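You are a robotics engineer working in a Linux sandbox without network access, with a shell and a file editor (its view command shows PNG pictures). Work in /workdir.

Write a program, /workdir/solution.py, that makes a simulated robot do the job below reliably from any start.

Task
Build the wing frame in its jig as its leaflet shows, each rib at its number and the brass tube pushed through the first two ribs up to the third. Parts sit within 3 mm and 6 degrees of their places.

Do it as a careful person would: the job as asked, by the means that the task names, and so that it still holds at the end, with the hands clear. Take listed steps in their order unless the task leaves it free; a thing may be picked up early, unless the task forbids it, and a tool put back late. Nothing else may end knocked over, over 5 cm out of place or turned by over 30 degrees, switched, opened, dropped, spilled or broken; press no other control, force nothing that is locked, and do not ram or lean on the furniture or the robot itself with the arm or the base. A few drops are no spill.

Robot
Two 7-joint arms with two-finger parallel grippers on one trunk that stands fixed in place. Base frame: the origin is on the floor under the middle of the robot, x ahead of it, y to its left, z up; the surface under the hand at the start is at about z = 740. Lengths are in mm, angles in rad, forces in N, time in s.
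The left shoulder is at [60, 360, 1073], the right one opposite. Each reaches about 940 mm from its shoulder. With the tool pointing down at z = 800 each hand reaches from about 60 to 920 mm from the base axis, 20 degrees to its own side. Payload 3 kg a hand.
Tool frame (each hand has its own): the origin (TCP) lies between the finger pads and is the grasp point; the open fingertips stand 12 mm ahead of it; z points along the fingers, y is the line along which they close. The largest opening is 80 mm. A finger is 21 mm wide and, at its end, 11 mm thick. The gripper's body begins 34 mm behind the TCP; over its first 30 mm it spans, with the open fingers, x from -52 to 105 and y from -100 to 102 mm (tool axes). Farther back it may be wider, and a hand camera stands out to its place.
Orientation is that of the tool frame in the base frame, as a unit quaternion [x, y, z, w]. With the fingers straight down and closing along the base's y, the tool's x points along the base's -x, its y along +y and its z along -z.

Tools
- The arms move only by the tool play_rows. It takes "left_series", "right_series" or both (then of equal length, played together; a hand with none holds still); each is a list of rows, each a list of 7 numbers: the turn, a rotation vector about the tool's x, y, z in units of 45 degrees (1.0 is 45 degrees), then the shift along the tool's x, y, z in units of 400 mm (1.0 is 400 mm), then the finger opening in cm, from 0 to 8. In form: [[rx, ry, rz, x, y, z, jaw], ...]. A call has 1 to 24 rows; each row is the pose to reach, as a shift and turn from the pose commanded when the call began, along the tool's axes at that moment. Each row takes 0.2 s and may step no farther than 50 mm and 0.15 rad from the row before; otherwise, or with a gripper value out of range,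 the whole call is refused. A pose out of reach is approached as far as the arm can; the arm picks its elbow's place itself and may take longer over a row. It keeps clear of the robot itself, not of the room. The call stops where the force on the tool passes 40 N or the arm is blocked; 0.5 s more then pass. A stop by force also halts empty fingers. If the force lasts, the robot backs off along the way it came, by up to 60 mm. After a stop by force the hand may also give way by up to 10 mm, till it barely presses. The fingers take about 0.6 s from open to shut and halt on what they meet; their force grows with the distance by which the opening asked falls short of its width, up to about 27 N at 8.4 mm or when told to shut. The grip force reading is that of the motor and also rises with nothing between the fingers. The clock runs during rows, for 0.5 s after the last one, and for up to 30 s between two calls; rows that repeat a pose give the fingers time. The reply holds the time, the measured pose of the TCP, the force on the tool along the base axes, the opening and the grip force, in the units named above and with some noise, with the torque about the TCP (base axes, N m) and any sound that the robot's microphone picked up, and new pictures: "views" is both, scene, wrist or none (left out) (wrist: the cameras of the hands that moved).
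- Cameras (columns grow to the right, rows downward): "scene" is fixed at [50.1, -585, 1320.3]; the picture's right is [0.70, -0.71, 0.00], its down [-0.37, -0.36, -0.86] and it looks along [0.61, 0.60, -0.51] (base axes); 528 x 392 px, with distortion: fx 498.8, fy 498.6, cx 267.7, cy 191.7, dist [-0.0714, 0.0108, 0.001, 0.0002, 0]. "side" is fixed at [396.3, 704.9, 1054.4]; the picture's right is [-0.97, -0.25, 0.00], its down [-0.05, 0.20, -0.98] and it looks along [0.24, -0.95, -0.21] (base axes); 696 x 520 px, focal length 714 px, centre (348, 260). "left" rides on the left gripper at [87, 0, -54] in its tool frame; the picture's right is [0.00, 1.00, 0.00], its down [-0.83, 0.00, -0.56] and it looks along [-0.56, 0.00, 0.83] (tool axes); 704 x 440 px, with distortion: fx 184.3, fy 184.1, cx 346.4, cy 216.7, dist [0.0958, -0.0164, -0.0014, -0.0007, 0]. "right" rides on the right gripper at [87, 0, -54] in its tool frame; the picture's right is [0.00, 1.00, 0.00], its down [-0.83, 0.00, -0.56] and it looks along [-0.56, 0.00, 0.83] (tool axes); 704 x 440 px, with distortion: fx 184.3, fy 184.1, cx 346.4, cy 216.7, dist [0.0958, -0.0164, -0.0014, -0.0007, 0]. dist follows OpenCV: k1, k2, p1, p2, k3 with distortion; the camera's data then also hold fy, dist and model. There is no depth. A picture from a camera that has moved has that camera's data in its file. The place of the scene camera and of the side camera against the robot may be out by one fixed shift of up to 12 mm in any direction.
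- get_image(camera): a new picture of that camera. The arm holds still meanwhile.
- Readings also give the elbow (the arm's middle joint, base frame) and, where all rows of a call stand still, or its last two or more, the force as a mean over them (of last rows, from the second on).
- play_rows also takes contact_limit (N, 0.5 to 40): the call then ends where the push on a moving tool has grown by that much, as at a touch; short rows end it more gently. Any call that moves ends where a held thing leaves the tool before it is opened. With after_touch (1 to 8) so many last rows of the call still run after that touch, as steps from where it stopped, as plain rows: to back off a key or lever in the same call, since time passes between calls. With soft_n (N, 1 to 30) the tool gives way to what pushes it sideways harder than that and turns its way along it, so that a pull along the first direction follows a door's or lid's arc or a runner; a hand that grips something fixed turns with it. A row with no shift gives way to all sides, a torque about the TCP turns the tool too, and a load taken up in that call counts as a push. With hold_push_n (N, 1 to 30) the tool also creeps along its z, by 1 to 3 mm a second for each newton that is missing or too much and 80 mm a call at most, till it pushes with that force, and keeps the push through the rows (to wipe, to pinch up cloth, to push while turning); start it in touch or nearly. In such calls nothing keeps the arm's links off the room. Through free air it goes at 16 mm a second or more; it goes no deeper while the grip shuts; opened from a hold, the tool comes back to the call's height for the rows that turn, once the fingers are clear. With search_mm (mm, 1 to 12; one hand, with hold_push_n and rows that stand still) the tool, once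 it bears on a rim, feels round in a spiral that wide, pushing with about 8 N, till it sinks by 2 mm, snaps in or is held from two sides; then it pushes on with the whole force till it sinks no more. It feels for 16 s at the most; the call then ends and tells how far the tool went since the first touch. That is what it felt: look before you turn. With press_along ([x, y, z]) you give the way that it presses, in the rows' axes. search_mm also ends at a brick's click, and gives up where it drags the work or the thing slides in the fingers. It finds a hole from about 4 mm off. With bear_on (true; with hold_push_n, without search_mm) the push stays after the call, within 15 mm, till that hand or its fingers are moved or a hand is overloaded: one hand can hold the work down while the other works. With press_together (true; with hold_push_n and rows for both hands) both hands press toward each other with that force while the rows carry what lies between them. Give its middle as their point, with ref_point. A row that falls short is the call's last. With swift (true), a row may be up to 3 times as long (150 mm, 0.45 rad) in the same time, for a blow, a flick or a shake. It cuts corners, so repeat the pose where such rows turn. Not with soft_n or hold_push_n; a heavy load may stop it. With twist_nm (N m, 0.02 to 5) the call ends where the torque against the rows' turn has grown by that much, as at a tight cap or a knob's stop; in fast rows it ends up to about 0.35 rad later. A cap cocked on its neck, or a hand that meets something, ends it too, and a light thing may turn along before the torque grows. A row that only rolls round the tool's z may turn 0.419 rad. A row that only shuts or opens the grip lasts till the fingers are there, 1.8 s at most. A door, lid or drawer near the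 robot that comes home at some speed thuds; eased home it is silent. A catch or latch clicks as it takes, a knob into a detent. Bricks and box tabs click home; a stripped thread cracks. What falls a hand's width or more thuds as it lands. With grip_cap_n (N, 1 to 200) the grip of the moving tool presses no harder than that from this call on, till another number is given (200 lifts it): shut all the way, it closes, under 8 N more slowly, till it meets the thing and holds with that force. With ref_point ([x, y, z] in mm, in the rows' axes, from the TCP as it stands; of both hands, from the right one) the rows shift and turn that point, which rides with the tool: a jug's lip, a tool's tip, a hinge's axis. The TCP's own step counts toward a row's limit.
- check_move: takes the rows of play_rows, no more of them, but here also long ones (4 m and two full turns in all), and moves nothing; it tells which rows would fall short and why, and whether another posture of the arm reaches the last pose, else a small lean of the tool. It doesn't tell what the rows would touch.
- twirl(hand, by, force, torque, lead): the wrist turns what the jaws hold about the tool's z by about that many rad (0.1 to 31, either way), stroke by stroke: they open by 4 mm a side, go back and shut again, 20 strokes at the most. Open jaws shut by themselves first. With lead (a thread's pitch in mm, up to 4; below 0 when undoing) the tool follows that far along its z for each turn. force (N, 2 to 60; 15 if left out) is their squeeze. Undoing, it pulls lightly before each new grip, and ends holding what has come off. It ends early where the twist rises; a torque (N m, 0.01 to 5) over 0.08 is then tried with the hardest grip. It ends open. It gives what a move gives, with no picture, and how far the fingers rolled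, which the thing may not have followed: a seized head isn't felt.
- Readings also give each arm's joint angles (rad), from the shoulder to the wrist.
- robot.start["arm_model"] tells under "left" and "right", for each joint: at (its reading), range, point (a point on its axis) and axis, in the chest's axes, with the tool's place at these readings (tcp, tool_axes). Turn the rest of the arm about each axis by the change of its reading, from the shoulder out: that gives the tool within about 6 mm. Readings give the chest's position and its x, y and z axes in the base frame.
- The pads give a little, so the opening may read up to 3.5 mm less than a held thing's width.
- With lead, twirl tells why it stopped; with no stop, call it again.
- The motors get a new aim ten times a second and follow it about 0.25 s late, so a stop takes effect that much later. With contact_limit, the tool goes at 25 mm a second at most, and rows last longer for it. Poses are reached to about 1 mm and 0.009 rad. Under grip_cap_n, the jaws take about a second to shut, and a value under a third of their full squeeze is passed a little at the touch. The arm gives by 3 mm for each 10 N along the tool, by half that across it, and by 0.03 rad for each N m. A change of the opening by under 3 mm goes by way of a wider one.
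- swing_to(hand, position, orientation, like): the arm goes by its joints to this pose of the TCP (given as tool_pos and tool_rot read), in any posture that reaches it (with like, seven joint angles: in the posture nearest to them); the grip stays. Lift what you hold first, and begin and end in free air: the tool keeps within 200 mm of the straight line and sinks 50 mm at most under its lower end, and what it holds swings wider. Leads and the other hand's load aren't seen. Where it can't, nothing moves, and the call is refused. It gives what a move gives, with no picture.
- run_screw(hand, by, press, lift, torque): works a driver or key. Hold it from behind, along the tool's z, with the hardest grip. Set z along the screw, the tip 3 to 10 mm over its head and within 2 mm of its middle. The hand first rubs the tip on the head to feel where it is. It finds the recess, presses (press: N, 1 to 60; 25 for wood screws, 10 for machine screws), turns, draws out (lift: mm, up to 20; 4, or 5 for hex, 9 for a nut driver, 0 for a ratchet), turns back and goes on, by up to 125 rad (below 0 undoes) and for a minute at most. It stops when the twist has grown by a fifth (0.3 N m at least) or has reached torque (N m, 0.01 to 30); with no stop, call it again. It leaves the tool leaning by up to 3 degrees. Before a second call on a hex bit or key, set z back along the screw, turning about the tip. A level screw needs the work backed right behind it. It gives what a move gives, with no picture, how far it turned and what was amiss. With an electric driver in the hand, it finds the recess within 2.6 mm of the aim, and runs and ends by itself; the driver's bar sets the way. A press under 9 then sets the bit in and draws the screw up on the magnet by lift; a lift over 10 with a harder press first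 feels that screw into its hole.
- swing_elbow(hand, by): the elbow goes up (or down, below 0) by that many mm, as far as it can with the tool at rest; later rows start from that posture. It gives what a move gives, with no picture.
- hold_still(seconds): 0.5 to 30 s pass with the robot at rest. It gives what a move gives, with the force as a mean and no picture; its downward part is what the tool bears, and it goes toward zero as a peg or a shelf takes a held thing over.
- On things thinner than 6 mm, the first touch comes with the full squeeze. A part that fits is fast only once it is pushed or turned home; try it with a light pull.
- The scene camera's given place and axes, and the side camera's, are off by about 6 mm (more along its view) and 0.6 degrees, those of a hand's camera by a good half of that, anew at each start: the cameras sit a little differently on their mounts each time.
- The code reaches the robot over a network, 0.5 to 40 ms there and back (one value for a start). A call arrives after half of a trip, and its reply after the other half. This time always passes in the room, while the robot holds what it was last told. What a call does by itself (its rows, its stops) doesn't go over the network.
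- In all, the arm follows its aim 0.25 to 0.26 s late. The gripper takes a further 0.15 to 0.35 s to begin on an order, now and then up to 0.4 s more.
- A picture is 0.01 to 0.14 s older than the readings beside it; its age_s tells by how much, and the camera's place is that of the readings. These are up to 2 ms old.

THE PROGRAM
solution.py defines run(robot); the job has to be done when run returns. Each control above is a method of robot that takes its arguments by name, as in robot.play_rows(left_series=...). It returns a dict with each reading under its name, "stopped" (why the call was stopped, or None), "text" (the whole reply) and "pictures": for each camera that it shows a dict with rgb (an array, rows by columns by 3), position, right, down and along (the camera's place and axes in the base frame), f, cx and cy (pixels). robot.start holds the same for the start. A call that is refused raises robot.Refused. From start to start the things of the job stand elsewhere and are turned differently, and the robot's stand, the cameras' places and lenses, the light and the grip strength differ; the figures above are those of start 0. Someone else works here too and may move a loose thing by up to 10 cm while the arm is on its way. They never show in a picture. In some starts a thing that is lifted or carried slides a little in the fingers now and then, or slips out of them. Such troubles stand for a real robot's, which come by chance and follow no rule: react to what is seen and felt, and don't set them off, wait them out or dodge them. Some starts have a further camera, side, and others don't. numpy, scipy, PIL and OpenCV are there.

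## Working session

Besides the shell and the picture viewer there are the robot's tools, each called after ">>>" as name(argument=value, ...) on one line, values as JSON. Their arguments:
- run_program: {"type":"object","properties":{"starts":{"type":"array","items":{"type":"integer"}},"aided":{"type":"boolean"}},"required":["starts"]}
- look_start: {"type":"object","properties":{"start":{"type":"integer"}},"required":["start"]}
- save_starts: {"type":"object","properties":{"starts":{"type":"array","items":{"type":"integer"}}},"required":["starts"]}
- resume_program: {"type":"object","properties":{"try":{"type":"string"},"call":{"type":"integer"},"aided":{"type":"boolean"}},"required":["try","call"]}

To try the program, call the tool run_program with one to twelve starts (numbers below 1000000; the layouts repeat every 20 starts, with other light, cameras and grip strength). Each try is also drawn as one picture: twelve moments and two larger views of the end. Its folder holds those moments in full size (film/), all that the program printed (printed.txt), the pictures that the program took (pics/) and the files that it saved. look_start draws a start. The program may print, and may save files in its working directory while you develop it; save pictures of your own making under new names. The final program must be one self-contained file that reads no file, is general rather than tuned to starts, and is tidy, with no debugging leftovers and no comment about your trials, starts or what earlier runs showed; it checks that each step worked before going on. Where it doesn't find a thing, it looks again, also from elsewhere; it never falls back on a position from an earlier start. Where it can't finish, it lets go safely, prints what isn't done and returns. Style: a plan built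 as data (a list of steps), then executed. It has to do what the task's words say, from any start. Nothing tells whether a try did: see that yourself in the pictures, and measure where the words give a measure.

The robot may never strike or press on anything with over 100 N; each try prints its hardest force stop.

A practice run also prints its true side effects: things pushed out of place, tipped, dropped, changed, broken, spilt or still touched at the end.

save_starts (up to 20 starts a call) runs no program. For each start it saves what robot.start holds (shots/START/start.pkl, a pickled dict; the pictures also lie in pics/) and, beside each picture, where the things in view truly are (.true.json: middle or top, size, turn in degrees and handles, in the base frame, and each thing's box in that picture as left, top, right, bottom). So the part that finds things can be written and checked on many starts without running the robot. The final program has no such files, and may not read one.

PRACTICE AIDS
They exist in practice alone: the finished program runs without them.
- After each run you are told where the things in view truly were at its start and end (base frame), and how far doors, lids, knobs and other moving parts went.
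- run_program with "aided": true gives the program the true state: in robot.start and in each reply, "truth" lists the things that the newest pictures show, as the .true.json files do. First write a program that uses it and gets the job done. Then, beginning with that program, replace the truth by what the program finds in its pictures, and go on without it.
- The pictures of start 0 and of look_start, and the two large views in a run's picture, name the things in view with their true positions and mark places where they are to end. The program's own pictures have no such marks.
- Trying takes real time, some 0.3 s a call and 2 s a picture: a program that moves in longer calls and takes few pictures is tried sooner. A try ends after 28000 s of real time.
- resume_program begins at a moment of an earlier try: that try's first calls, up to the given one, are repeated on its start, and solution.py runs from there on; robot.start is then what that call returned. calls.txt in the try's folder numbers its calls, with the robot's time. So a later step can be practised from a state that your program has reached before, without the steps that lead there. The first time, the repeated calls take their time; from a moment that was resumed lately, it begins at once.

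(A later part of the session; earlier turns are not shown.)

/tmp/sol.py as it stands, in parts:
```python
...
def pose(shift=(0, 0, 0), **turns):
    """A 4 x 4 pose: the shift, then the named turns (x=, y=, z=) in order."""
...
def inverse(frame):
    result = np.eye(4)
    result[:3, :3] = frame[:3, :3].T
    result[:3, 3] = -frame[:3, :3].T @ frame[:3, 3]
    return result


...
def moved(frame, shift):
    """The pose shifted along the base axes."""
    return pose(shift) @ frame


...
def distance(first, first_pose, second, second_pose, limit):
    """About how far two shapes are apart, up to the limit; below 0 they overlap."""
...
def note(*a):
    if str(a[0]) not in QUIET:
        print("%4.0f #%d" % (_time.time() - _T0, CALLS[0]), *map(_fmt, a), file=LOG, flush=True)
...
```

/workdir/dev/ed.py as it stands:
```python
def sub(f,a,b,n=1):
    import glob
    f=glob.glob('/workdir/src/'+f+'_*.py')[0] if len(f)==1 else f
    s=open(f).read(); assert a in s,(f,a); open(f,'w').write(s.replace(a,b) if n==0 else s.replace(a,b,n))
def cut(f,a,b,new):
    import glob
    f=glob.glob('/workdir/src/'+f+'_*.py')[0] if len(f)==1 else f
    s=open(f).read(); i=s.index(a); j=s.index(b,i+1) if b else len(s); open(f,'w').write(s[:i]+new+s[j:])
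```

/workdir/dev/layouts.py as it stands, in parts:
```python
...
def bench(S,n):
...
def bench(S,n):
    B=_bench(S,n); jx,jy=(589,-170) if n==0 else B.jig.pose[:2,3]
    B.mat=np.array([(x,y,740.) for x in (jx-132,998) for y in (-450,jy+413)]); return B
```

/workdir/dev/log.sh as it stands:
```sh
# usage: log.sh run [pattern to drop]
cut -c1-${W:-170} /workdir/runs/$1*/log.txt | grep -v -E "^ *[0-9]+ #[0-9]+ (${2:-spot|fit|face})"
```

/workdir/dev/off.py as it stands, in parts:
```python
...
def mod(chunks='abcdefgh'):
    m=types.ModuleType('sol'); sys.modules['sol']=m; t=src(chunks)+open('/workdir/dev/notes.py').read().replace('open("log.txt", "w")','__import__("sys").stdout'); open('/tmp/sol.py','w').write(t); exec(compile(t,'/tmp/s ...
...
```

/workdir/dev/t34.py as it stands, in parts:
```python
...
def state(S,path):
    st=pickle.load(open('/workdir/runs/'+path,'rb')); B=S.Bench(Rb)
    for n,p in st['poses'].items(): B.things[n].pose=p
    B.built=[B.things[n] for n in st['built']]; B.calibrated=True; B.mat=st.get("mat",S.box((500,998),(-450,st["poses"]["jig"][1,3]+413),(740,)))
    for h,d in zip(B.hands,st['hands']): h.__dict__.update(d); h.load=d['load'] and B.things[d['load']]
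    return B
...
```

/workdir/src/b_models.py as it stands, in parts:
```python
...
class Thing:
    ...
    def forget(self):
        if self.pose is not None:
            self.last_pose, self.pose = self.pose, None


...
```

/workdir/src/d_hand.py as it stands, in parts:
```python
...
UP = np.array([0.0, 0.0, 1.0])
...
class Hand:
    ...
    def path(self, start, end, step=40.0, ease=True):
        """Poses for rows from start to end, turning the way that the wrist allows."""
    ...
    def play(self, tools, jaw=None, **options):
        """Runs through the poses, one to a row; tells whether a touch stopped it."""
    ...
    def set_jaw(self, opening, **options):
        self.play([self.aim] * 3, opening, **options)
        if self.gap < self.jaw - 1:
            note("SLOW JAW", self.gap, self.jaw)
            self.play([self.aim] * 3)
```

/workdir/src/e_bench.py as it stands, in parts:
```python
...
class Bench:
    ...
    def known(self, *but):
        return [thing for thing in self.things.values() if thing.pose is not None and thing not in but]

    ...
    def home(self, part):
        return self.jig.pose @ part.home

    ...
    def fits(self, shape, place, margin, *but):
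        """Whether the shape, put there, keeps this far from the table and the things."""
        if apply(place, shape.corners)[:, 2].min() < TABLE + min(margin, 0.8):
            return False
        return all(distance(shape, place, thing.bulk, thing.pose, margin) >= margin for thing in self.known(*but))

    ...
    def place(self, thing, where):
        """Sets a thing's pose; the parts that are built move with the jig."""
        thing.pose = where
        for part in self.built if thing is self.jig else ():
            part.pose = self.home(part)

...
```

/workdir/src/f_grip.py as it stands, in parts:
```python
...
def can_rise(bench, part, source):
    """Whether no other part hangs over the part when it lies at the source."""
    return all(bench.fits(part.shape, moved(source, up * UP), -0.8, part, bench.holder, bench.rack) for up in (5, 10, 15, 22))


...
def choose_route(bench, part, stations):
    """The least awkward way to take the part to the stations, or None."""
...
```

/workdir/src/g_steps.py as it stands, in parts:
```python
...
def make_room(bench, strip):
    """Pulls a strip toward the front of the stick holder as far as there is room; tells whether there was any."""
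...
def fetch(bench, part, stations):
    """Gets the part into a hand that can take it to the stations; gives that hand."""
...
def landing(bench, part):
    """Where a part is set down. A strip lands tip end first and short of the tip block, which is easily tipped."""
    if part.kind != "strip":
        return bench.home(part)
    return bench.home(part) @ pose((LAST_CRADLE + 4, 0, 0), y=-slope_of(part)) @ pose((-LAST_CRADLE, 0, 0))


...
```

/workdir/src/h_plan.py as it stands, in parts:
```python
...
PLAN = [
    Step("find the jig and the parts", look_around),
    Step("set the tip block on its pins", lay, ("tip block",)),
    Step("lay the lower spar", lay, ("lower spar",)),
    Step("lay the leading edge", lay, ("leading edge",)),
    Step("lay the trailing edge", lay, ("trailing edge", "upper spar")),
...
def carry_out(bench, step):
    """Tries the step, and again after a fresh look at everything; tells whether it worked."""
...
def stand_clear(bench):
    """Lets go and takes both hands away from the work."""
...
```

View /workdir/pics/sheet.png

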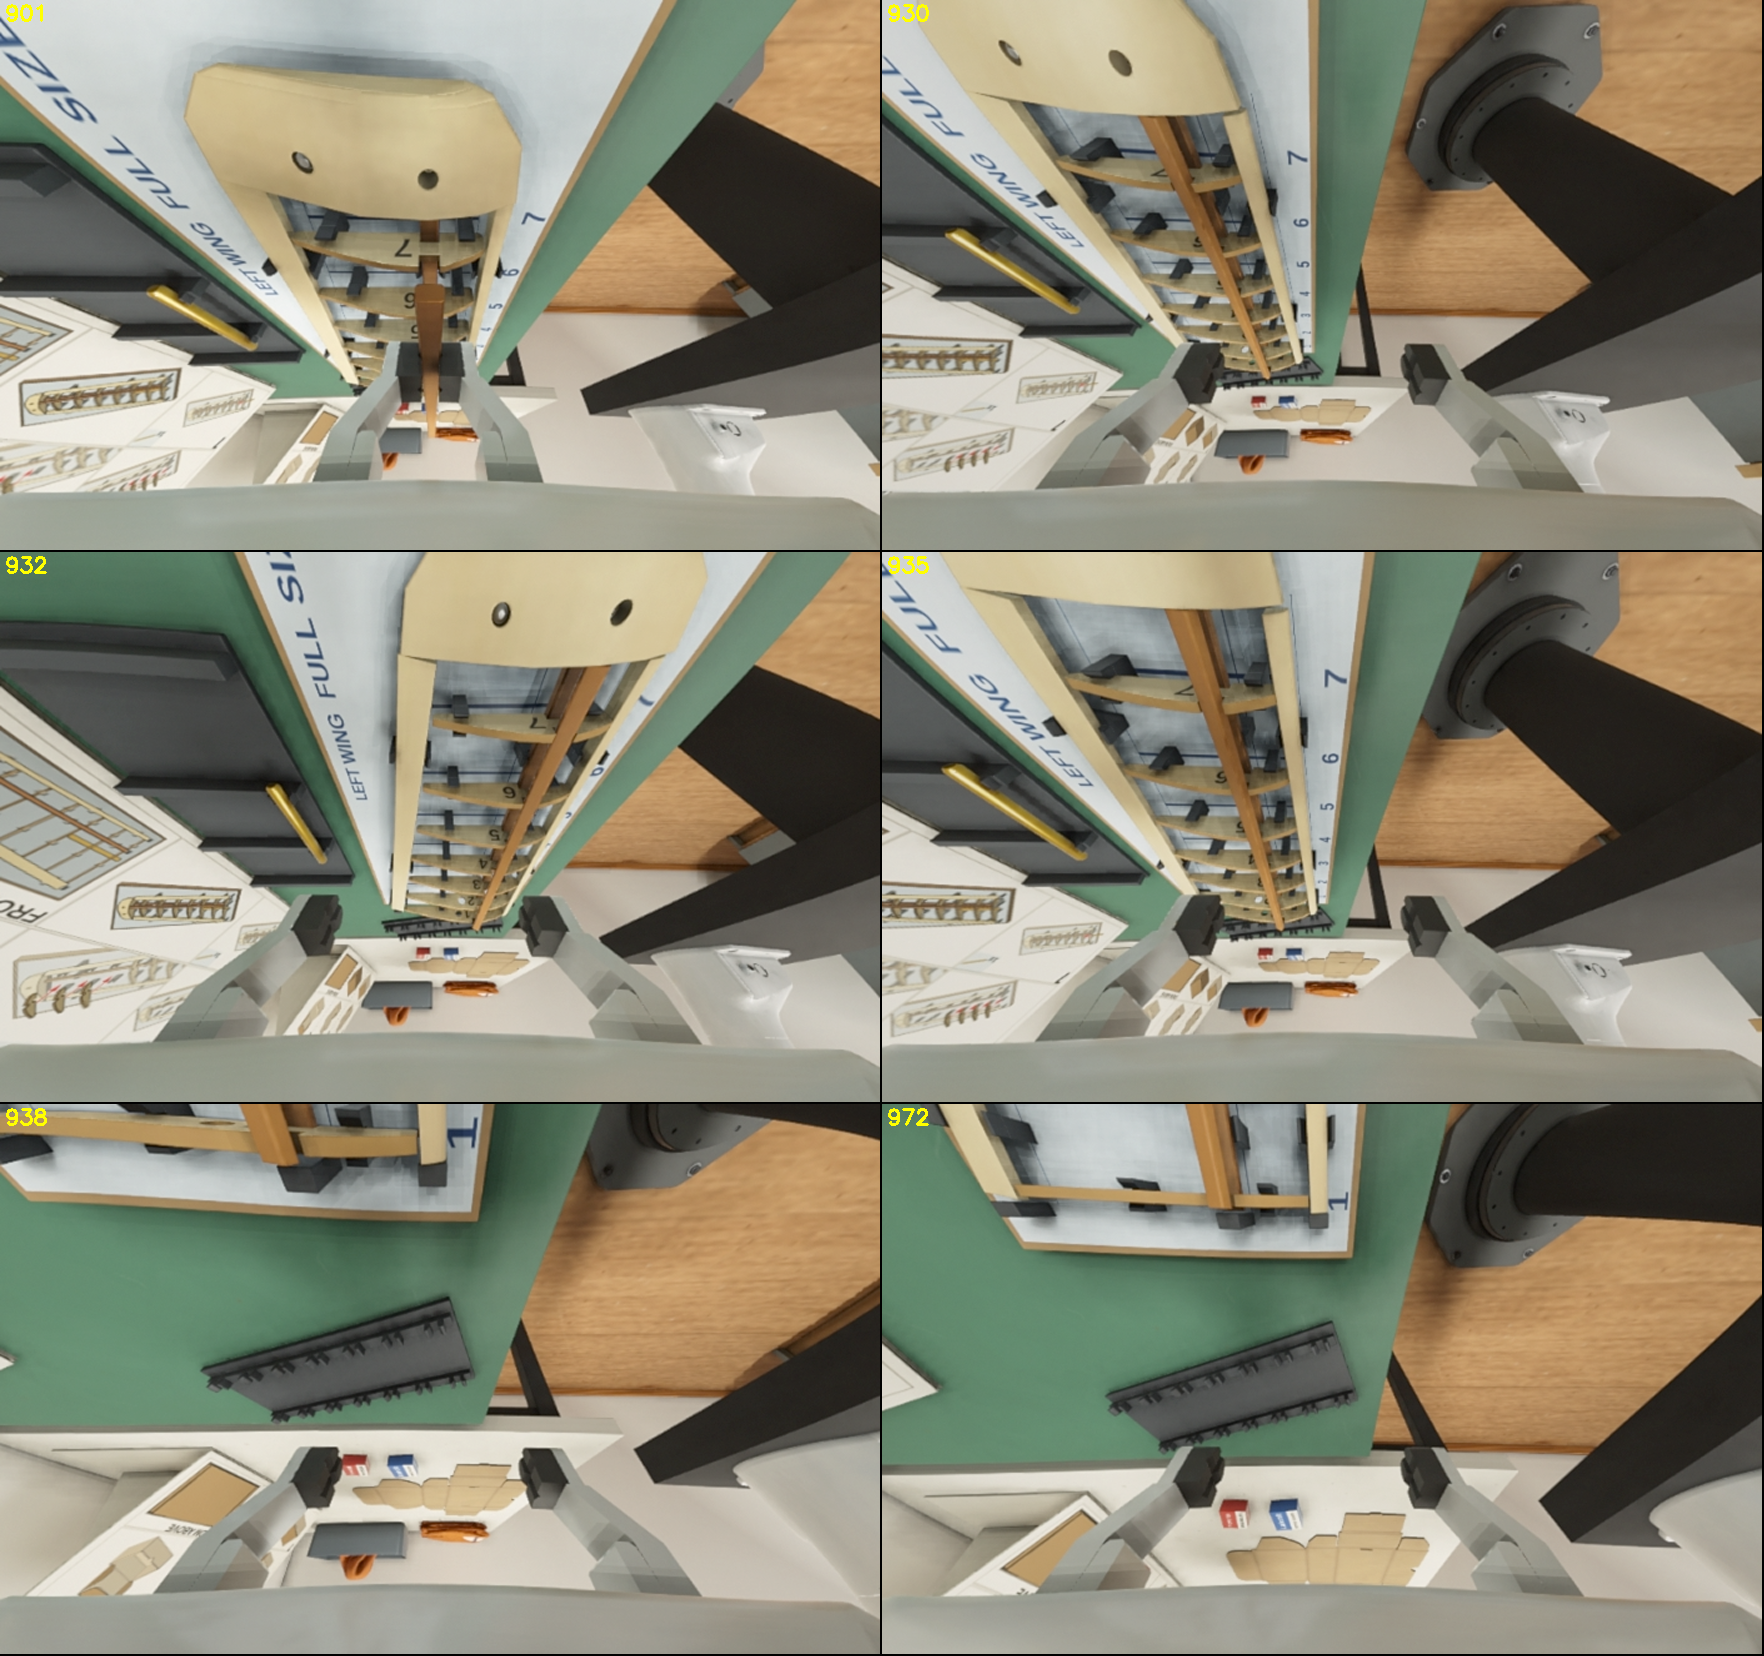

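```bash
cd /workdir; W=200 sh dev/log.sh 041_start81 'face|STATE|ribs|press |spot|fit|found|parked|drag|last look|can_go' | awk '/STEP push the tube/{f=1} f' | head -90; for s in 56 68 70 76; do echo == $s; W=200 sh dev/log.sh 041_start$s 'face' | grep -E 'TIP|fed|SETBACK|guard|PLACED tube|T-held tube' ; done
```

```text
1145 #777 STEP push the tube through ribs 1 and 2 up to rib 3 0
1152 #777 route tube 34.50 Lf x18 z9.0 l0 r0 o13 c20 drag:L y1 l0 by(2 75)
1185 #788 route tube 34.63 Lf x18 z9.0 l0 r0 o20 c15 drag:L y-179 l-0 by(-3 135)
1204 #802 shove down True (-0.10 -0.59 -0.09) (0.40 -0.40 -0.10)
1234 #818 shoved (-3.20 134.31 -0.29) (-3.45 134.96 0.00) (0.40 -2.00 3.00)
1237 #819 route tube 14.83 Lf x18 z9.0 l0 r0 o20 c15 None
1242 #821 T-moved tube (755.00 -15.00 744.00 91.00 0.00) (752.00 119.00 744.00 92.00 0.00)
1250 #825 route tube 14.83 Lf x18 z9.0 l0 r0 o20 c15 None
1271 #851 gripped tube 7.10 8.00 (-0.10 -0.55 -0.45) (-0.06 -0.02 0.08)
1280 #855 T-held tube (1.50 -0.21 -0.41) (90.00 4.00)
1294 #868 TIP 0.80 -0.68 (0.20 -0.54 1.98)
1305 #873 fed 88.00 ((0 0) (0 0)) False [82.67 -0.34 -0.36 | 0.09 -0.12 0.06] (-0.20 -0.10 -0.30)
1319 #877 fed 44.00 ((0 0) (0 0)) True [43.07 -0.43 -0.17 | 0.09 -0.12 0.06] (-0.60 -0.10 0.30)
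1337 #887 fed 44.00 ((0 0) (0.00 0.60)) True [41.74 -0.29 -0.29 | -0.16 0.78 -0.18] (-0.40 0.40 0.30)
1344 #890 fed 44.00 ((0 0) (0.00 1.20)) True [45.93 0.75 -0.35 | 0.09 1.51 -0.18] (0.20 0.70 -0.30)
1350 #893 fed 44.00 ((0 0) (-1.00 0.50)) True [46.67 0.23 -0.44 | 0.02 0.61 1.11] (-0.90 -1.40 0.90)
1363 #900 fed 44.00 ((0 0) (1.00 0.50)) True [46.09 0.07 -0.49 | 0.16 0.45 -1.48] (-0.20 0.30 0.10)
1375 #902 SETBACK the tube does not go through the ribs 
1400 #917 lowered [0.63 0.35 -0.31 | 0.01 -0.06 0.08] (0.60 0.30 0.20)
1414 #924 T-moved tube (605.00 148.00 814.00 90.00 4.00) (752.00 120.00 744.00 92.00 0.00)
1441 #938 STEP push the tube through ribs 1 and 2 up to rib 3 1
1442 #938 route tube 14.83 Lf x18 z9.0 l0 r0 o20 c15 None
1456 #945 route tube 14.83 Lf x18 z9.0 l0 r0 o20 c15 None
1472 #964 gripped tube 7.30 8.00 (0.22 -0.18 -0.16) (-0.08 0.21 -0.07)
1481 #968 T-held tube (1.18 -0.11 -0.12) (90.00 4.00)
1494 #981 TIP 0.80 0.50 (0.17 -0.59 1.91)
1512 #996 fed 88.00 ((0 0) (0 0)) False [81.65 0.89 0.43 | -0.00 0.27 0.35] (-0.60 0.10 -0.10)
1537 #1009 fed 44.00 ((0 0) (0 0)) False [40.64 -0.21 -0.07 | -0.00 0.27 0.02] (0.70 0.40 0.00)
1561 #1019 pushed [64.40 -0.52 6.39 | -179.92 -0.25 -0.14] (0.50 0.10 -0.60)
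1563 #1020 pushed [61.20 -0.31 6.59 | -179.92 -0.25 -0.14] (-0.70 0.40 -0.40)
1569 #1023 T-moved tube (606.00 146.00 814.00 90.00 4.00) (627.00 54.00 775.00 90.00 0.00)
1572 #1025 PLACED tube 0.94 [-0.65 -0.27 0.85 | 0.01 1.02 -0.05] (0.66 0.31 1.75)
1572 #1025 STEP check the whole frame 0
1610 #1047 PLACED tip block 0.83 [-0.12 -0.40 -0.03 | -0.03 0.13 0.21] (0.12 0.59 0.15)
1610 #1047 PLACED lower spar 0.85 [0.02 -0.48 -0.70 | 0.85 0.09 -0.05] (0.02 0.60 0.93)
1610 #1047 PLACED leading edge 0.85 [1.04 0.30 0.22 | 1.97 -0.14 0.15] (1.04 0.69 0.58)
1610 #1047 PLACED trailing edge 0.83 [-0.27 0.07 0.63 | -1.02 -0.35 0.29] (0.27 0.80 1.52)
1611 #1047 PLACED rib 1 0.88 [-0.00 0.18 0.79 | 1.40 0.01 -0.03] (0.00 0.20 0.80)
1611 #1047 PLACED rib 2 0.93 [-0.67 -0.39 0.38 | -0.36 -0.05 -0.13] (0.67 0.60 0.45)
1611 #1047 PLACED rib 3 0.93 [-0.67 0.09 0.32 | -0.38 -0.25 -0.42] (0.68 0.52 0.69)
1611 #1047 PLACED rib 4 0.94 [-0.83 0.10 0.30 | -0.41 -0.14 -0.14] (0.83 0.17 0.49)
1611 #1047 PLACED rib 5 0.94 [-0.48 0.28 0.10 | 0.21 -0.17 -0.21] (0.48 0.38 0.31)
1612 #1047 PLACED rib 6 0.91 [-0.67 -0.02 0.03 | -0.32 -0.39 -0.15] (0.67 0.18 0.48)
1612 #1047 PLACED rib 7 0.89 [-0.66 0.29 0.15 | 0.08 -0.22 0.21] (0.66 0.50 0.38)
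1612 #1047 PLACED upper spar 0.92 [-0.65 0.03 0.28 | 0.14 -0.06 0.11] (0.65 0.32 0.43)
1612 #1047 PLACED tube 0.88 [0.45 -0.66 -0.67 | -0.05 0.37 -0.49] (0.45 1.09 0.99)
1617 #1049 UNDONE ()
== 56
 773 #458 guard [0.12 0.27 -0.10 | -0.04 -0.15 0.08] (0.70 -0.30 0.70)
1224 #772 guard [-0.13 -0.11 -0.05 | -0.03 0.08 0.08] (0.80 -0.30 -0.10)
1503 #923 T-held tube (-0.28 -0.21 0.30) (90.00 16.00)
1518 #936 TIP 0.80 0.34 (-0.22 0.10 2.28)
1539 #951 fed 88.00 ((0 0) (0 0)) False [82.49 -0.24 -0.52 | -0.14 -0.03 0.03] (0.00 0.60 -0.10)
1563 #964 fed 44.00 ((0 0) (0 0)) False [41.11 0.89 -0.74 | 0.10 -0.11 0.03] (-0.90 -0.60 0.00)
1598 #979 PLACED tube 0.83 [1.80 0.36 -0.41 | -0.07 0.06 -0.05] (1.80 0.40 0.46)
1635 #997 PLACED tube 0.96 [-0.36 0.30 -0.57 | 0.07 0.07 0.02] (0.36 0.31 0.63)
== 68
 765 #454 guard [0.06 0.21 0.10 | 0.19 -0.12 0.08] (-0.40 0.20 -1.30)
1201 #757 guard [-0.34 -0.85 -0.13 | -0.17 -0.01 -0.08] (0.70 -0.30 0.30)
1430 #913 T-held tube (0.25 -0.45 -0.33) (90.00 3.00)
1446 #926 TIP 0.80 0.29 (-0.09 0.60 1.92)
1466 #938 fed 88.00 ((0 0) (0 0)) False [82.10 0.45 -0.67 | 0.07 0.19 0.06] (0.10 -0.70 -0.10)
1483 #944 fed 44.00 ((0 0) (0 0)) True [42.91 -0.25 -0.59 | -0.18 -0.06 -0.11] (-0.30 -0.30 -0.40)
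1496 #951 fed 44.00 ((0 0) (0.00 0.60)) False [41.48 0.26 -0.59 | 0.15 0.59 -0.10] (0.10 -0.60 0.90)
1542 #968 PLACED tube 0.94 [-0.25 0.08 0.25 | 0.00 0.38 -0.12] (0.25 0.18 0.58)
1584 #990 PLACED tube 0.96 [0.39 -0.14 -0.92 | -0.01 0.18 -0.36] (0.39 0.45 1.07)
== 70
 677 #413 guard [-0.00 -0.03 -0.64 | -0.06 0.02 0.53] (0.10 0.20 0.40)
1086 #714 guard [-0.16 -0.17 0.40 | 0.13 -0.01 -0.18] (0.00 -0.50 0.60)
1267 #826 T-held tube (0.23 0.55 -0.03) (-90.00 3.00)
1276 #832 TIP 0.80 -0.20 (-0.05 0.21 1.85)
1296 #847 fed 88.00 ((0 0) (0 0)) False [82.76 0.51 -0.35 | -0.03 0.01 -0.26] (0.10 0.70 -0.10)
1316 #860 fed 44.00 ((0 0) (0 0)) False [41.46 -0.32 -0.23 | -0.03 0.01 -0.26] (-0.40 0.20 -0.10)
1367 #887 PLACED tube 0.95 [-0.50 -0.42 0.27 | 0.02 0.60 0.26] (0.50 0.65 0.79)
1414 #909 PLACED tube 0.96 [0.31 -0.88 -0.63 | 0.04 0.17 0.20] (0.31 1.06 0.78)
== 76
 774 #459 guard [1.19 -0.26 -0.72 | 0.24 0.27 0.22] (-0.40 -1.00 0.80)
1176 #722 guard [-0.09 0.04 -0.40 | 0.08 0.12 0.09] (0.90 -0.30 -0.40)
1453 #881 T-held tube (-0.63 0.17 -0.15) (-90.00 17.00)
1469 #894 TIP 0.80 0.08 (0.08 -0.10 1.71)
1488 #909 fed 88.00 ((0 0) (0 0)) True [86.09 0.16 -0.86 | 0.09 0.23 0.09] (0.40 0.60 -0.70)
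1492 #912 T-held tube (-0.62 0.30 0.12) (-90.00 17.00)
1510 #927 TIP 1.60 0.31 (0.20 0.15 2.18)
1528 #942 fed 88.00 ((0 0.60) (0 0.60)) False [81.91 0.22 0.44 | 0.25 0.17 -0.06] (-0.40 0.40 0.10)
1546 #952 fed 44.00 ((0 0.60) (0.00 0.60)) False [43.05 -0.30 0.86 | -0.16 -0.08 -0.07] (0.40 0.80 -0.50)
1586 #975 PLACED tube 0.95 [-0.50 0.10 -0.53 | -0.15 0.20 -0.22] (0.50 0.29 0.71)
1620 #993 PLACED tube 0.96 [0.16 -0.01 -0.78 | 0.30 -0.14 -0.06] (0.16 0.06 0.90)
```

```bash
cd /workdir; cat dev/hook.py; cat dev/t34.py | head -40; cat dev/x4.py; cat dev/build.sh dev/final.py
```

```text
import pickle, traceback
SEEN = {}; BENCH = []
ALIAS = {"wing jig": "jig", "brass joiner tube": "tube", **{o + " rib": f"rib {k + 1}" for k, o in enumerate("first second third fourth fifth sixth seventh".split())}}
def watch(truth):
    truth = truth["things"] if isinstance(truth, dict) else truth
    B = BENCH[0]
    for t in truth:
        if "centre" not in t: continue
        name = ALIAS.get(t["name"], t["name"].replace("balsa ", "")); c = np.array(t["centre"], float)
        mid = lambda th: apply(th.pose, (th.shape.low + th.shape.high) / 2)
        if name == "spruce spar":
            if B.things["lower spar"].pose is None or B.things["upper spar"].pose is None: continue
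            name = min(("lower spar", "upper spar"), key=lambda n: np.linalg.norm(mid(B.things[n]) - c))
        th = B.things.get(name); old = SEEN.get(name); new = np.r_[c, t.get("yaw", 0), t.get("tilt", 0)]
        held = any(h.load is th for h in B.hands) and th is not None
        if held: note("T-held", name, (c - mid(th)) @ th.pose[:3, :3], new[3:])
        elif old is not None and (np.linalg.norm(old[:3] - c) > 2.5 or abs(old[4] - new[4]) > 2): note("T-moved", name, old, new)
        else:
            if old is not None: continue
        SEEN[name] = new
class Spy:
    def __init__(self, robot): self.r = robot; self.start = robot.start; self.Refused = robot.Refused
    def __getattr__(self, name):
        f = getattr(self.r, name)
        def g(**k):
            CALLS[0] += 1
            rep = f(**k)
            if rep.get("stopped") and "as much as was asked" not in rep["stopped"]: note("stopped", rep["stopped"])
            if "sound" in rep["text"].lower() or "heard" in rep["text"].lower(): note("SOUND", [l for l in rep["text"].split("\n") if "sound" in l.lower() or "heard" in l.lower()])
            if rep.get("truth") and name == "get_image":
                try: watch(rep["truth"])
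                except Exception as e: note("watch failed", e)
            return rep
        return g
def save(bench, tag):
    st = dict(poses={n: t.pose for n, t in bench.things.items()}, built=[t.name for t in bench.built], calls=CALLS[0], mat=bench.mat,
              hands=[dict(aim=h.aim, tool=h.tool, gap=h.gap, jaw=h.jaw, mount_error=h.mount_error, hold=h.hold, origin=h.origin, load=h.load and h.load.name) for h in bench.hands])
    pickle.dump(st, open("state_%d.pkl" % CALLS[0], "wb")); note("STATE", tag)
def restore(robot, path):
    st = pickle.load(open(path, "rb")); spy = Spy(robot)
    spy.start = {f'{s}_{k}': v for s in ('left', 'right') for k, v in dict(tool_pos=[0, 0, 0], tool_rot=[0, 1, 0, 0], finger_gap=80, ft_force=[0, 0, 0], **{"joint angles": [0, 0, 0, 2.3, 0, 0.9, 0]}).items()}
    bench = Bench(spy); CALLS[0] = st["calls"]; bench.calibrated = True
    bench.mat = st.get("mat", box((500, 998), (-450, st["poses"]["jig"][1, 3] + 413), (740,)))
    for n, p in st["poses"].items(): bench.things[n].pose = p
    bench.built = [bench.things[n] for n in st["built"]]
    for h, d in zip(bench.hands, st["hands"]):
        h.__dict__.update(d); h.load = d["load"] and bench.things[d["load"]]
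    return bench
_seat = seat
def seat(bench, hand):
    save(bench, "seat " + hand.load.name); return _seat(bench, hand)
_carry_out = carry_out
def carry_out(bench, step):
    if step.arguments and bench.things[step.arguments[0]] in bench.built: return True
    if bench.calibrated: save(bench, step.words)
    return _carry_out(bench, step)
RESUME = None; main = None
def run(robot):
    bench = restore(robot, RESUME) if RESUME else Bench(Spy(robot))
    BENCH.append(bench)
    if main:
        try:
            if not RESUME: bench.survey()
            main(bench)
        except Exception: note(traceback.format_exc())
        return
    undone = list(itertools.dropwhile(lambda step: carry_out(bench, step), PLAN))
    stand_clear(bench)
    note("UNDONE", [s.words for s in undone]); print("UNDONE", len(undone))
from off import *
from layouts import Rb
def state(S,path):
    st=pickle.load(open('/workdir/runs/'+path,'rb')); B=S.Bench(Rb)
    for n,p in st['poses'].items(): B.things[n].pose=p
    B.built=[B.things[n] for n in st['built']]; B.calibrated=True; B.mat=st.get("mat",S.box((500,998),(-450,st["poses"]["jig"][1,3]+413),(740,)))
    for h,d in zip(B.hands,st['hands']): h.__dict__.update(d); h.load=d['load'] and B.things[d['load']]
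    return B
if __name__=='__main__':
    S=mod('abcdefg')
    B=state(S,'026_start32/'+os.path.basename(glob.glob('/workdir/runs/026_start32/state_*')[0])); p=B.things['tip block']
    print(S._fmt(B.leaflet.pose),S._fmt(p.pose))
    r=S.choose_route(B,p,[B.home(p)]); h=r.grip.hand; tool=S.moved(r.grip.tool,(p.pose-r.source)[:3,3]); print(S._fmt(tool))
    for back,up,asides in ((0, 70, (60, -60, 0)), (0, 120, (-110, 110, 30, -30)), (70, 90, (60, -60, 0)), (140, 110, (60, -60, 0))):
        for a in asides:
            t=S.moved(tool@S.pose((-20,a,0)),(-back,0,up)); print(back,up,a,'%.0f'%h.spare_reach(t),B.is_free(h,t,80),h.yaw(t))
import random
DROP = "DROPLIST".split(",")
def main(bench):
    rnd = random.Random(int(bench.jig.pose[0, 3] * 1000))
    for step in PLAN[1:]:
        part = bench.things[step.arguments[0]] if step.arguments else None
        if part and part not in bench.built and (part.name in DROP or part.kind in DROP):
            try:
                if len(step.arguments) > 1: make_room(bench, bench.things[step.arguments[1]])
                goal = bench.home(part) @ pose((96 * (part.kind == "tube"), 0, 0))
                hand = fetch(bench, part, [goal])
                up = moved(hand.aim, max(0, 835 - hand.aim[2, 3]) * UP); over = goal @ inverse(hand.hold); over[2, 3] = 835
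                tools = hand.path(hand.aim, up) + hand.path(up, over); k = rnd.randrange(2, len(tools))
                hand.play(tools[:k]); hand.load = None; part.forget(); part.tumbled = True
                hand.set_jaw(hand.gap + 4); note("DROPPED", part.name, part.last_pose)
            except Exception as e:
                note("SETBACK", e, traceback.format_exc()); stand_clear(bench)
        ok = carry_out(bench, step); note("RESULT", step.words, ok); print("RESULT", step.words, ok)
        if not ok: break
    stand_clear(bench)
TRIES = 4
cd /workdir; cat src/*.py dev/notes.py dev/hook.py > solution.py; echo "$1" >> solution.py; python -m py_compile solution.py
import glob,re,ast
t=''.join(open(f).read() for f in sorted(glob.glob('/workdir/src/*.py')))
t=re.sub(r'(?m)^\s*note\(.*\)\n','',t)
ast.parse(t); assert 'note(' not in t
open('/workdir/final.py','w').write(t); print(t.count('\n'),'lines; longest',max(map(len,t.split('\n'))))
```

```bash
cd /workdir/dev; cat > t60.py <<'E'
from t34 import *
S=mod('abcdefg')
B=state(S,'041_start74/state_815.pkl'); p=B.things['upper spar']
B.place(B.jig,S.pose((637.97,-119.87,754.2)))
for pp in (S.pose((603.92,-104.18,784.82),z=89.77,y=-1.74),S.pose((604.07,-104.55,784.83),z=89.65,y=-1.74)):
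    p.pose=pp
    for up in (0,5,10,15,22):
        print(up,{o.name:round(S.distance(p.shape,S.moved(pp,up*S.UP),o.bulk,o.pose,0),1) for o in B.known(p) if S.distance(p.shape,S.moved(pp,up*S.UP),o.bulk,o.pose,0)<0})
    print(S.choose_route(B,p,[B.home(p),S.landing(B,p)]))
E
python t60.py; cd ..; W=200 sh dev/log.sh 039_start68 'face|STATE|ribs|press |spot|fit|parked|drag|last look|can_go' | awk '/STEP stand rib 7/{f=1} f' | head -40
```

```text
0 {'rib 4': np.float64(-0.1), 'rib 5': np.float64(-0.2), 'rib 6': np.float64(-0.4), 'rib 7': np.float64(-0.6), 'tip block': np.float64(-1.0)}
5 {'rib 7': np.float64(-0.6), 'tip block': np.float64(-0.9)}
10 {}
15 {}
22 {}
None
0 {'rib 5': np.float64(-0.2), 'rib 6': np.float64(-0.4), 'rib 7': np.float64(-0.7), 'tip block': np.float64(-1.4)}
5 {'rib 7': np.float64(-0.7), 'tip block': np.float64(-1.1)}
10 {}
15 {}
22 {}
None
1162 #635 STEP stand rib 7 at its number 0
1162 #635 route rib 7 3.33 R x20 z19.5 l0 r0 o16 c3 None
1182 #646 route rib 7 3.33 R x20 z19.5 l0 r0 o16 c3 None
1196 #664 gripped rib 7 3.30 4.00 (0.16 0.46 0.89) (0.19 -0.10 0.40)
1204 #668 T-held rib 7 (0.34 -0.01 -2.36) (-90.00 1.00)
1204 #668 HOLD rib 7 0.86 (-1.17 -1.17) 3.30
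1219 #680 poke 0 0 14 [0.16 0.07 2.43 | 0.02 -0.08 0.10] (-0.84 -0.92 4.94)
1225 #684 T-moved rib 1 (585.00 40.00 777.00 -90.00 0.00) (576.00 29.00 781.00 172.00 92.00)
1225 #684 T-moved rib 2 (584.00 -4.00 777.00 -90.00 0.00) (575.00 -8.00 784.00 -86.00 11.00)
1225 #684 T-moved rib 3 (582.00 -48.00 777.00 -90.00 0.00) (575.00 -49.00 782.00 -88.00 9.00)
1225 #684 T-moved rib 4 (579.00 -92.00 777.00 -90.00 0.00) (575.00 -92.00 781.00 -88.00 8.00)
1225 #684 T-moved rib 5 (577.00 -136.00 777.00 -90.00 0.00) (575.00 -136.00 781.00 -88.00 8.00)
1225 #684 T-moved rib 6 (576.00 -180.00 777.00 -90.00 0.00) (575.00 -180.00 780.00 -88.00 9.00)
1225 #684 T-moved rib 7 (575.00 -223.00 808.00 -90.00 1.00) (574.00 -224.00 780.00 -89.00 3.00)
1225 #684 T-moved lower spar (555.00 -104.00 770.00 -90.00 0.00) (551.00 -103.00 776.00 -87.00 22.00)
1228 #686 PLACED rib 7 0.94 [0.81 -0.15 3.48 | -1.36 2.67 0.46] (0.84 0.34 4.58)
1228 #686 SETBACK the rib 7 is not in its place 
1278 #712 found upper spar 0.96 [733.05 -101.60 758.01 | -0.00 -0.00 90.09]
1278 #712 found rib 7 0.86 [555.03 -224.04 770.71 | -1.37 2.74 0.41]
1278 #712 found tube 0.98 [717.68 -80.62 758.98 | -0.41 -13.83 87.76]
1279 #712 STEP stand rib 7 at its number 1
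1279 #712 route rib 7 3.33 R x20 z19.5 l0 r0 o16 c3 None
1298 #721 route rib 7 3.33 R x20 z19.5 l0 r0 o16 c3 None
1323 #739 gripped rib 7 3.00 4.00 (-0.33 -0.03 -0.10) (-0.10 1.75 0.07)
1334 #742 T-moved rib 1 (576.00 29.00 781.00 172.00 92.00) (580.00 29.00 781.00 170.00 93.00)
1334 #742 T-moved rib 6 (575.00 -180.00 780.00 -88.00 9.00) (575.00 -180.00 779.00 -90.00 4.00)
1334 #742 T-held rib 7 (-0.48 0.14 -0.75) (-90.00 0.00)
1334 #742 T-moved lower spar (551.00 -103.00 776.00 -87.00 22.00) (552.00 -103.00 775.00 -88.00 13.00)
1335 #742 HOLD rib 7 0.84 (-0.51 -0.51) 2.90
1355 #752 poke 0 0 14 [0.75 0.28 0.41 | 0.11 -0.00 -0.37] (-0.72 -0.31 5.04)
1366 #756 T-moved rib 1 (580.00 29.00 781.00 170.00 93.00) (583.00 29.00 780.00 166.00 93.00)
1366 #756 T-moved rib 2 (575.00 -8.00 784.00 -86.00 11.00) (579.00 -6.00 781.00 -86.00 9.00)
1366 #756 T-moved rib 3 (575.00 -49.00 782.00 -88.00 9.00) (578.00 -49.00 780.00 -88.00 7.00)
1366 #756 T-moved rib 7 (573.00 -224.00 808.00 -90.00 0.00) (574.00 -224.00 777.00 -90.00 1.00)
1366 #756 T-moved lower spar (552.00 -103.00 775.00 -88.00 13.00) (552.00 -103.00 774.00 -88.00 9.00)
1370 #758 PLACED rib 7 0.86 [0.60 -0.13 -0.12 | 0.08 0.27 -0.42] (0.60 0.56 0.40)
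1370 #758 STEP lay the upper spar 0
1370 #758 route upper spar 3.33 R x-56 z9.5 l0 r0 o20 c3 None
1393 #770 route upper spar 3.33 R x-56 z9.5 l0 r0 o20 c3 None
1407 #777 gripped upper spar 7.10 8.00 (-0.31 -0.06 -0.63) (0.08 0.15 0.13)
```

```bash
cd /workdir; for f in runs/*/log.txt; do if grep -q 'left the tool' $f; then echo "== $f"; grep -B6 -A0 'left the tool' $f | grep -E 'gripped|left the tool|STEP' | cut -c1-150; fi; done 2>/dev/null | tail -70; ls runs | wc -l
```

```text
== runs/025_start28/log.txt
1143 #861 gripped tube 6.90 (0.52 -0.04 0.15) (-0.03 -0.17 0.05)
1149 #864 stopped stopped in row 3 (right hand): the held thing left the tool; the commanded pose is now the measured one
1149 #864 SETBACK the right hand fell short: stopped in row 3 (right hand): the held thing left the tool; the commanded pose is now the measured one 
== runs/027_start34/log.txt
 179 #90 gripped tip block 29.70 (-0.15 -0.91 0.03) (-0.09 -0.12 0.07)
 186 #92 stopped stopped in row 6 (left hand): the held thing left the tool; the commanded pose is now the measured one
 186 #92 SETBACK the left hand stopped in row 6 (left hand): the held thing left the tool; the commanded pose is now the measured one 
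== runs/028_start56/log.txt
 838 #588 gripped rib 6 3.20 (-0.17 -0.05 -0.40) (-0.21 0.01 0.20)
 842 #591 stopped stopped in row 9 (right hand): the held thing left the tool; the commanded pose is now the measured one
 842 #591 SETBACK the right hand stopped in row 9 (right hand): the held thing left the tool; the commanded pose is now the measured one 
== runs/030_start68/log.txt
1002 #740 gripped tube 6.90 (-0.12 0.06 -0.14) (0.11 -0.05 0.10)
1005 #743 stopped stopped in row 1 (right hand): the held thing left the tool; the commanded pose is now the measured one
1005 #743 SETBACK the right hand stopped in row 1 (right hand): the held thing left the tool; the commanded pose is now the measured one 
== runs/030_start74/log.txt
 233 #86 STEP set the tip block on its pins 1
 287 #105 gripped tip block 29.50 (-0.86 -0.38 -0.28) (-0.17 0.09 -0.24)
 290 #107 stopped stopped in row 6 (left hand): the held thing left the tool; the commanded pose is now the measured one
 290 #107 SETBACK the left hand stopped in row 6 (left hand): the held thing left the tool; the commanded pose is now the measured one 
== runs/030_start76/log.txt
1552 #1235 stopped stopped in row 1 (right hand): the held thing left the tool; the commanded pose is now the measured one
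1553 #1236 SETBACK the right hand stopped in row 1 (right hand): the held thing left the tool; the commanded pose is now the measured one 
== runs/035_start43/log.txt
1182 #573 gripped rib 2 19.10 19.68 (1.10 0.43 -1.40) (0.09 0.08 0.23)
1187 #577 stopped stopped in row 6 (left hand): the held thing left the tool; the commanded pose is now the measured one
1187 #577 SETBACK the left hand stopped in row 6 (left hand): the held thing left the tool; the commanded pose is now the measured one 
79
```

```bash
cd /workdir/dev; cat > e1.py <<'E'
from ed import *
sub('f','''    """Whether no other part hangs over the part when it lies at the source."""
    return all(bench.fits(part.shape, moved(source, up * UP), -0.8, part, bench.holder, bench.rack) for up in (5, 10, 15, 22))''',
'''    """Whether no other loose part hangs over the part when it lies at the source."""
    harmless = (part, bench.jig, bench.holder, bench.rack, *bench.built)
    return all(bench.fits(part.shape, moved(source, up * UP), -0.8, *harmless) for up in (5, 10, 15, 22))''')
E
PYTHONPATH=. python e1.py; python t60.py | grep -v '^[0-9]' | cut -c1-200
cat > x6.py <<'E'
import random
DROP = "DROPLIST".split(","); LAST = LASTSTEP
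def main(bench):
    rnd = random.Random(int(bench.jig.pose[0, 3] * 1000))
    for step in PLAN[1:LAST]:
        part = bench.things[step.arguments[0]] if step.arguments else None
        if part and part not in bench.built and (part.name in DROP or part.kind in DROP):
            try:
                if len(step.arguments) > 1: make_room(bench, bench.things[step.arguments[1]])
                goal = bench.home(part) @ pose((96 * (part.kind == "tube"), 0, 0))
                hand = fetch(bench, part, [goal])
                up = moved(hand.aim, max(0, 835 - hand.aim[2, 3]) * UP); over = goal @ inverse(hand.hold); over[2, 3] = 835
                tools = hand.path(hand.aim, up) + hand.path(up, over); k = 1 + int((len(tools) - 1) * rnd.random() ** 1.5)
                hand.play(tools[:k]); hand.load = None; part.forget(); part.tumbled = True
                hand.set_jaw(hand.gap + 4); note("DROPPED", part.name, part.last_pose)
            except Exception as e:
                note("SETBACK", e, traceback.format_exc()); stand_clear(bench)
        ok = carry_out(bench, step); note("RESULT", step.words, ok); print("RESULT", step.words, ok)
        if not ok and part.kind != "strip": break
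    stand_clear(bench)
TRIES = 4
E
cd ..; sh dev/build.sh "$(sed 's/DROPLIST/block,strip/;s/LASTSTEP/5/' dev/x6.py)"
```

```text
   1 #0 route upper spar 3.33 R x-56 z9.5 l0 r0 o20 c3 None
Route(cost=np.float64(3.3333333333333335), source=array([[   0.  ,   -1.  ,   -0.  ,  603.92],
       [   1.  ,    0.  ,   -0.03, -104.18],
       [   0.03,    0.  ,    1.  ,  784.82],
       [   0.  ,    0.  ,    0.  ,    1.  ]]), grip=Grip(hand=<sol.Hand object at 0x7fe79bbd4ec0>, hold=array([[ -1. ,   0. ,  -0. , -56.3],
       [  0. ,   1. ,   0. ,   0. ],
       [  0. ,   0. ,  -1. ,   9.5],
       [  0. ,   0. ,   0. ,   1. ]]), width=np.float64(8.000000000000018), cost=3.3333333333333335, rest=None, makeshift=False, tool=array([[  -0.  ,   -1.  ,    0.  ,  603.69],
       [  -1.  ,    0.  ,    0.03, -160.74],
       [  -0.03,    0.  ,   -1.  ,  792.61],
       [   0.  ,    0.  ,    0.  ,    1.  ]]), opening=np.float64(20.000000000000018)), shift=None, push=None, rungs=())
   2 #0 route upper spar 3.33 R x-56 z9.5 l0 r0 o20 c3 None
Route(cost=np.float64(3.3333333333333335), source=array([[   0.01,   -1.  ,   -0.  ,  604.07],
       [   1.  ,    0.01,   -0.03, -104.55],
       [   0.03,    0.  ,    1.  ,  784.83],
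       [   0.  ,    0.  ,    0.  ,    1.  ]]), grip=Grip(hand=<sol.Hand object at 0x7fe79bbd4ec0>, hold=array([[ -1. ,   0. ,  -0. , -56.3],
       [  0. ,   1. ,   0. ,   0. ],
       [  0. ,   0. ,  -1. ,   9.5],
       [  0. ,   0. ,   0. ,   1. ]]), width=np.float64(8.000000000000018), cost=3.3333333333333335, rest=None, makeshift=False, tool=array([[  -0.01,   -1.  ,    0.  ,  603.72],
       [  -1.  ,    0.01,    0.03, -161.11],
       [  -0.03,    0.  ,   -1.  ,  792.62],
       [   0.  ,    0.  ,    0.  ,    1.  ]]), opening=np.float64(20.000000000000018)), shift=None, push=None, rungs=())
```

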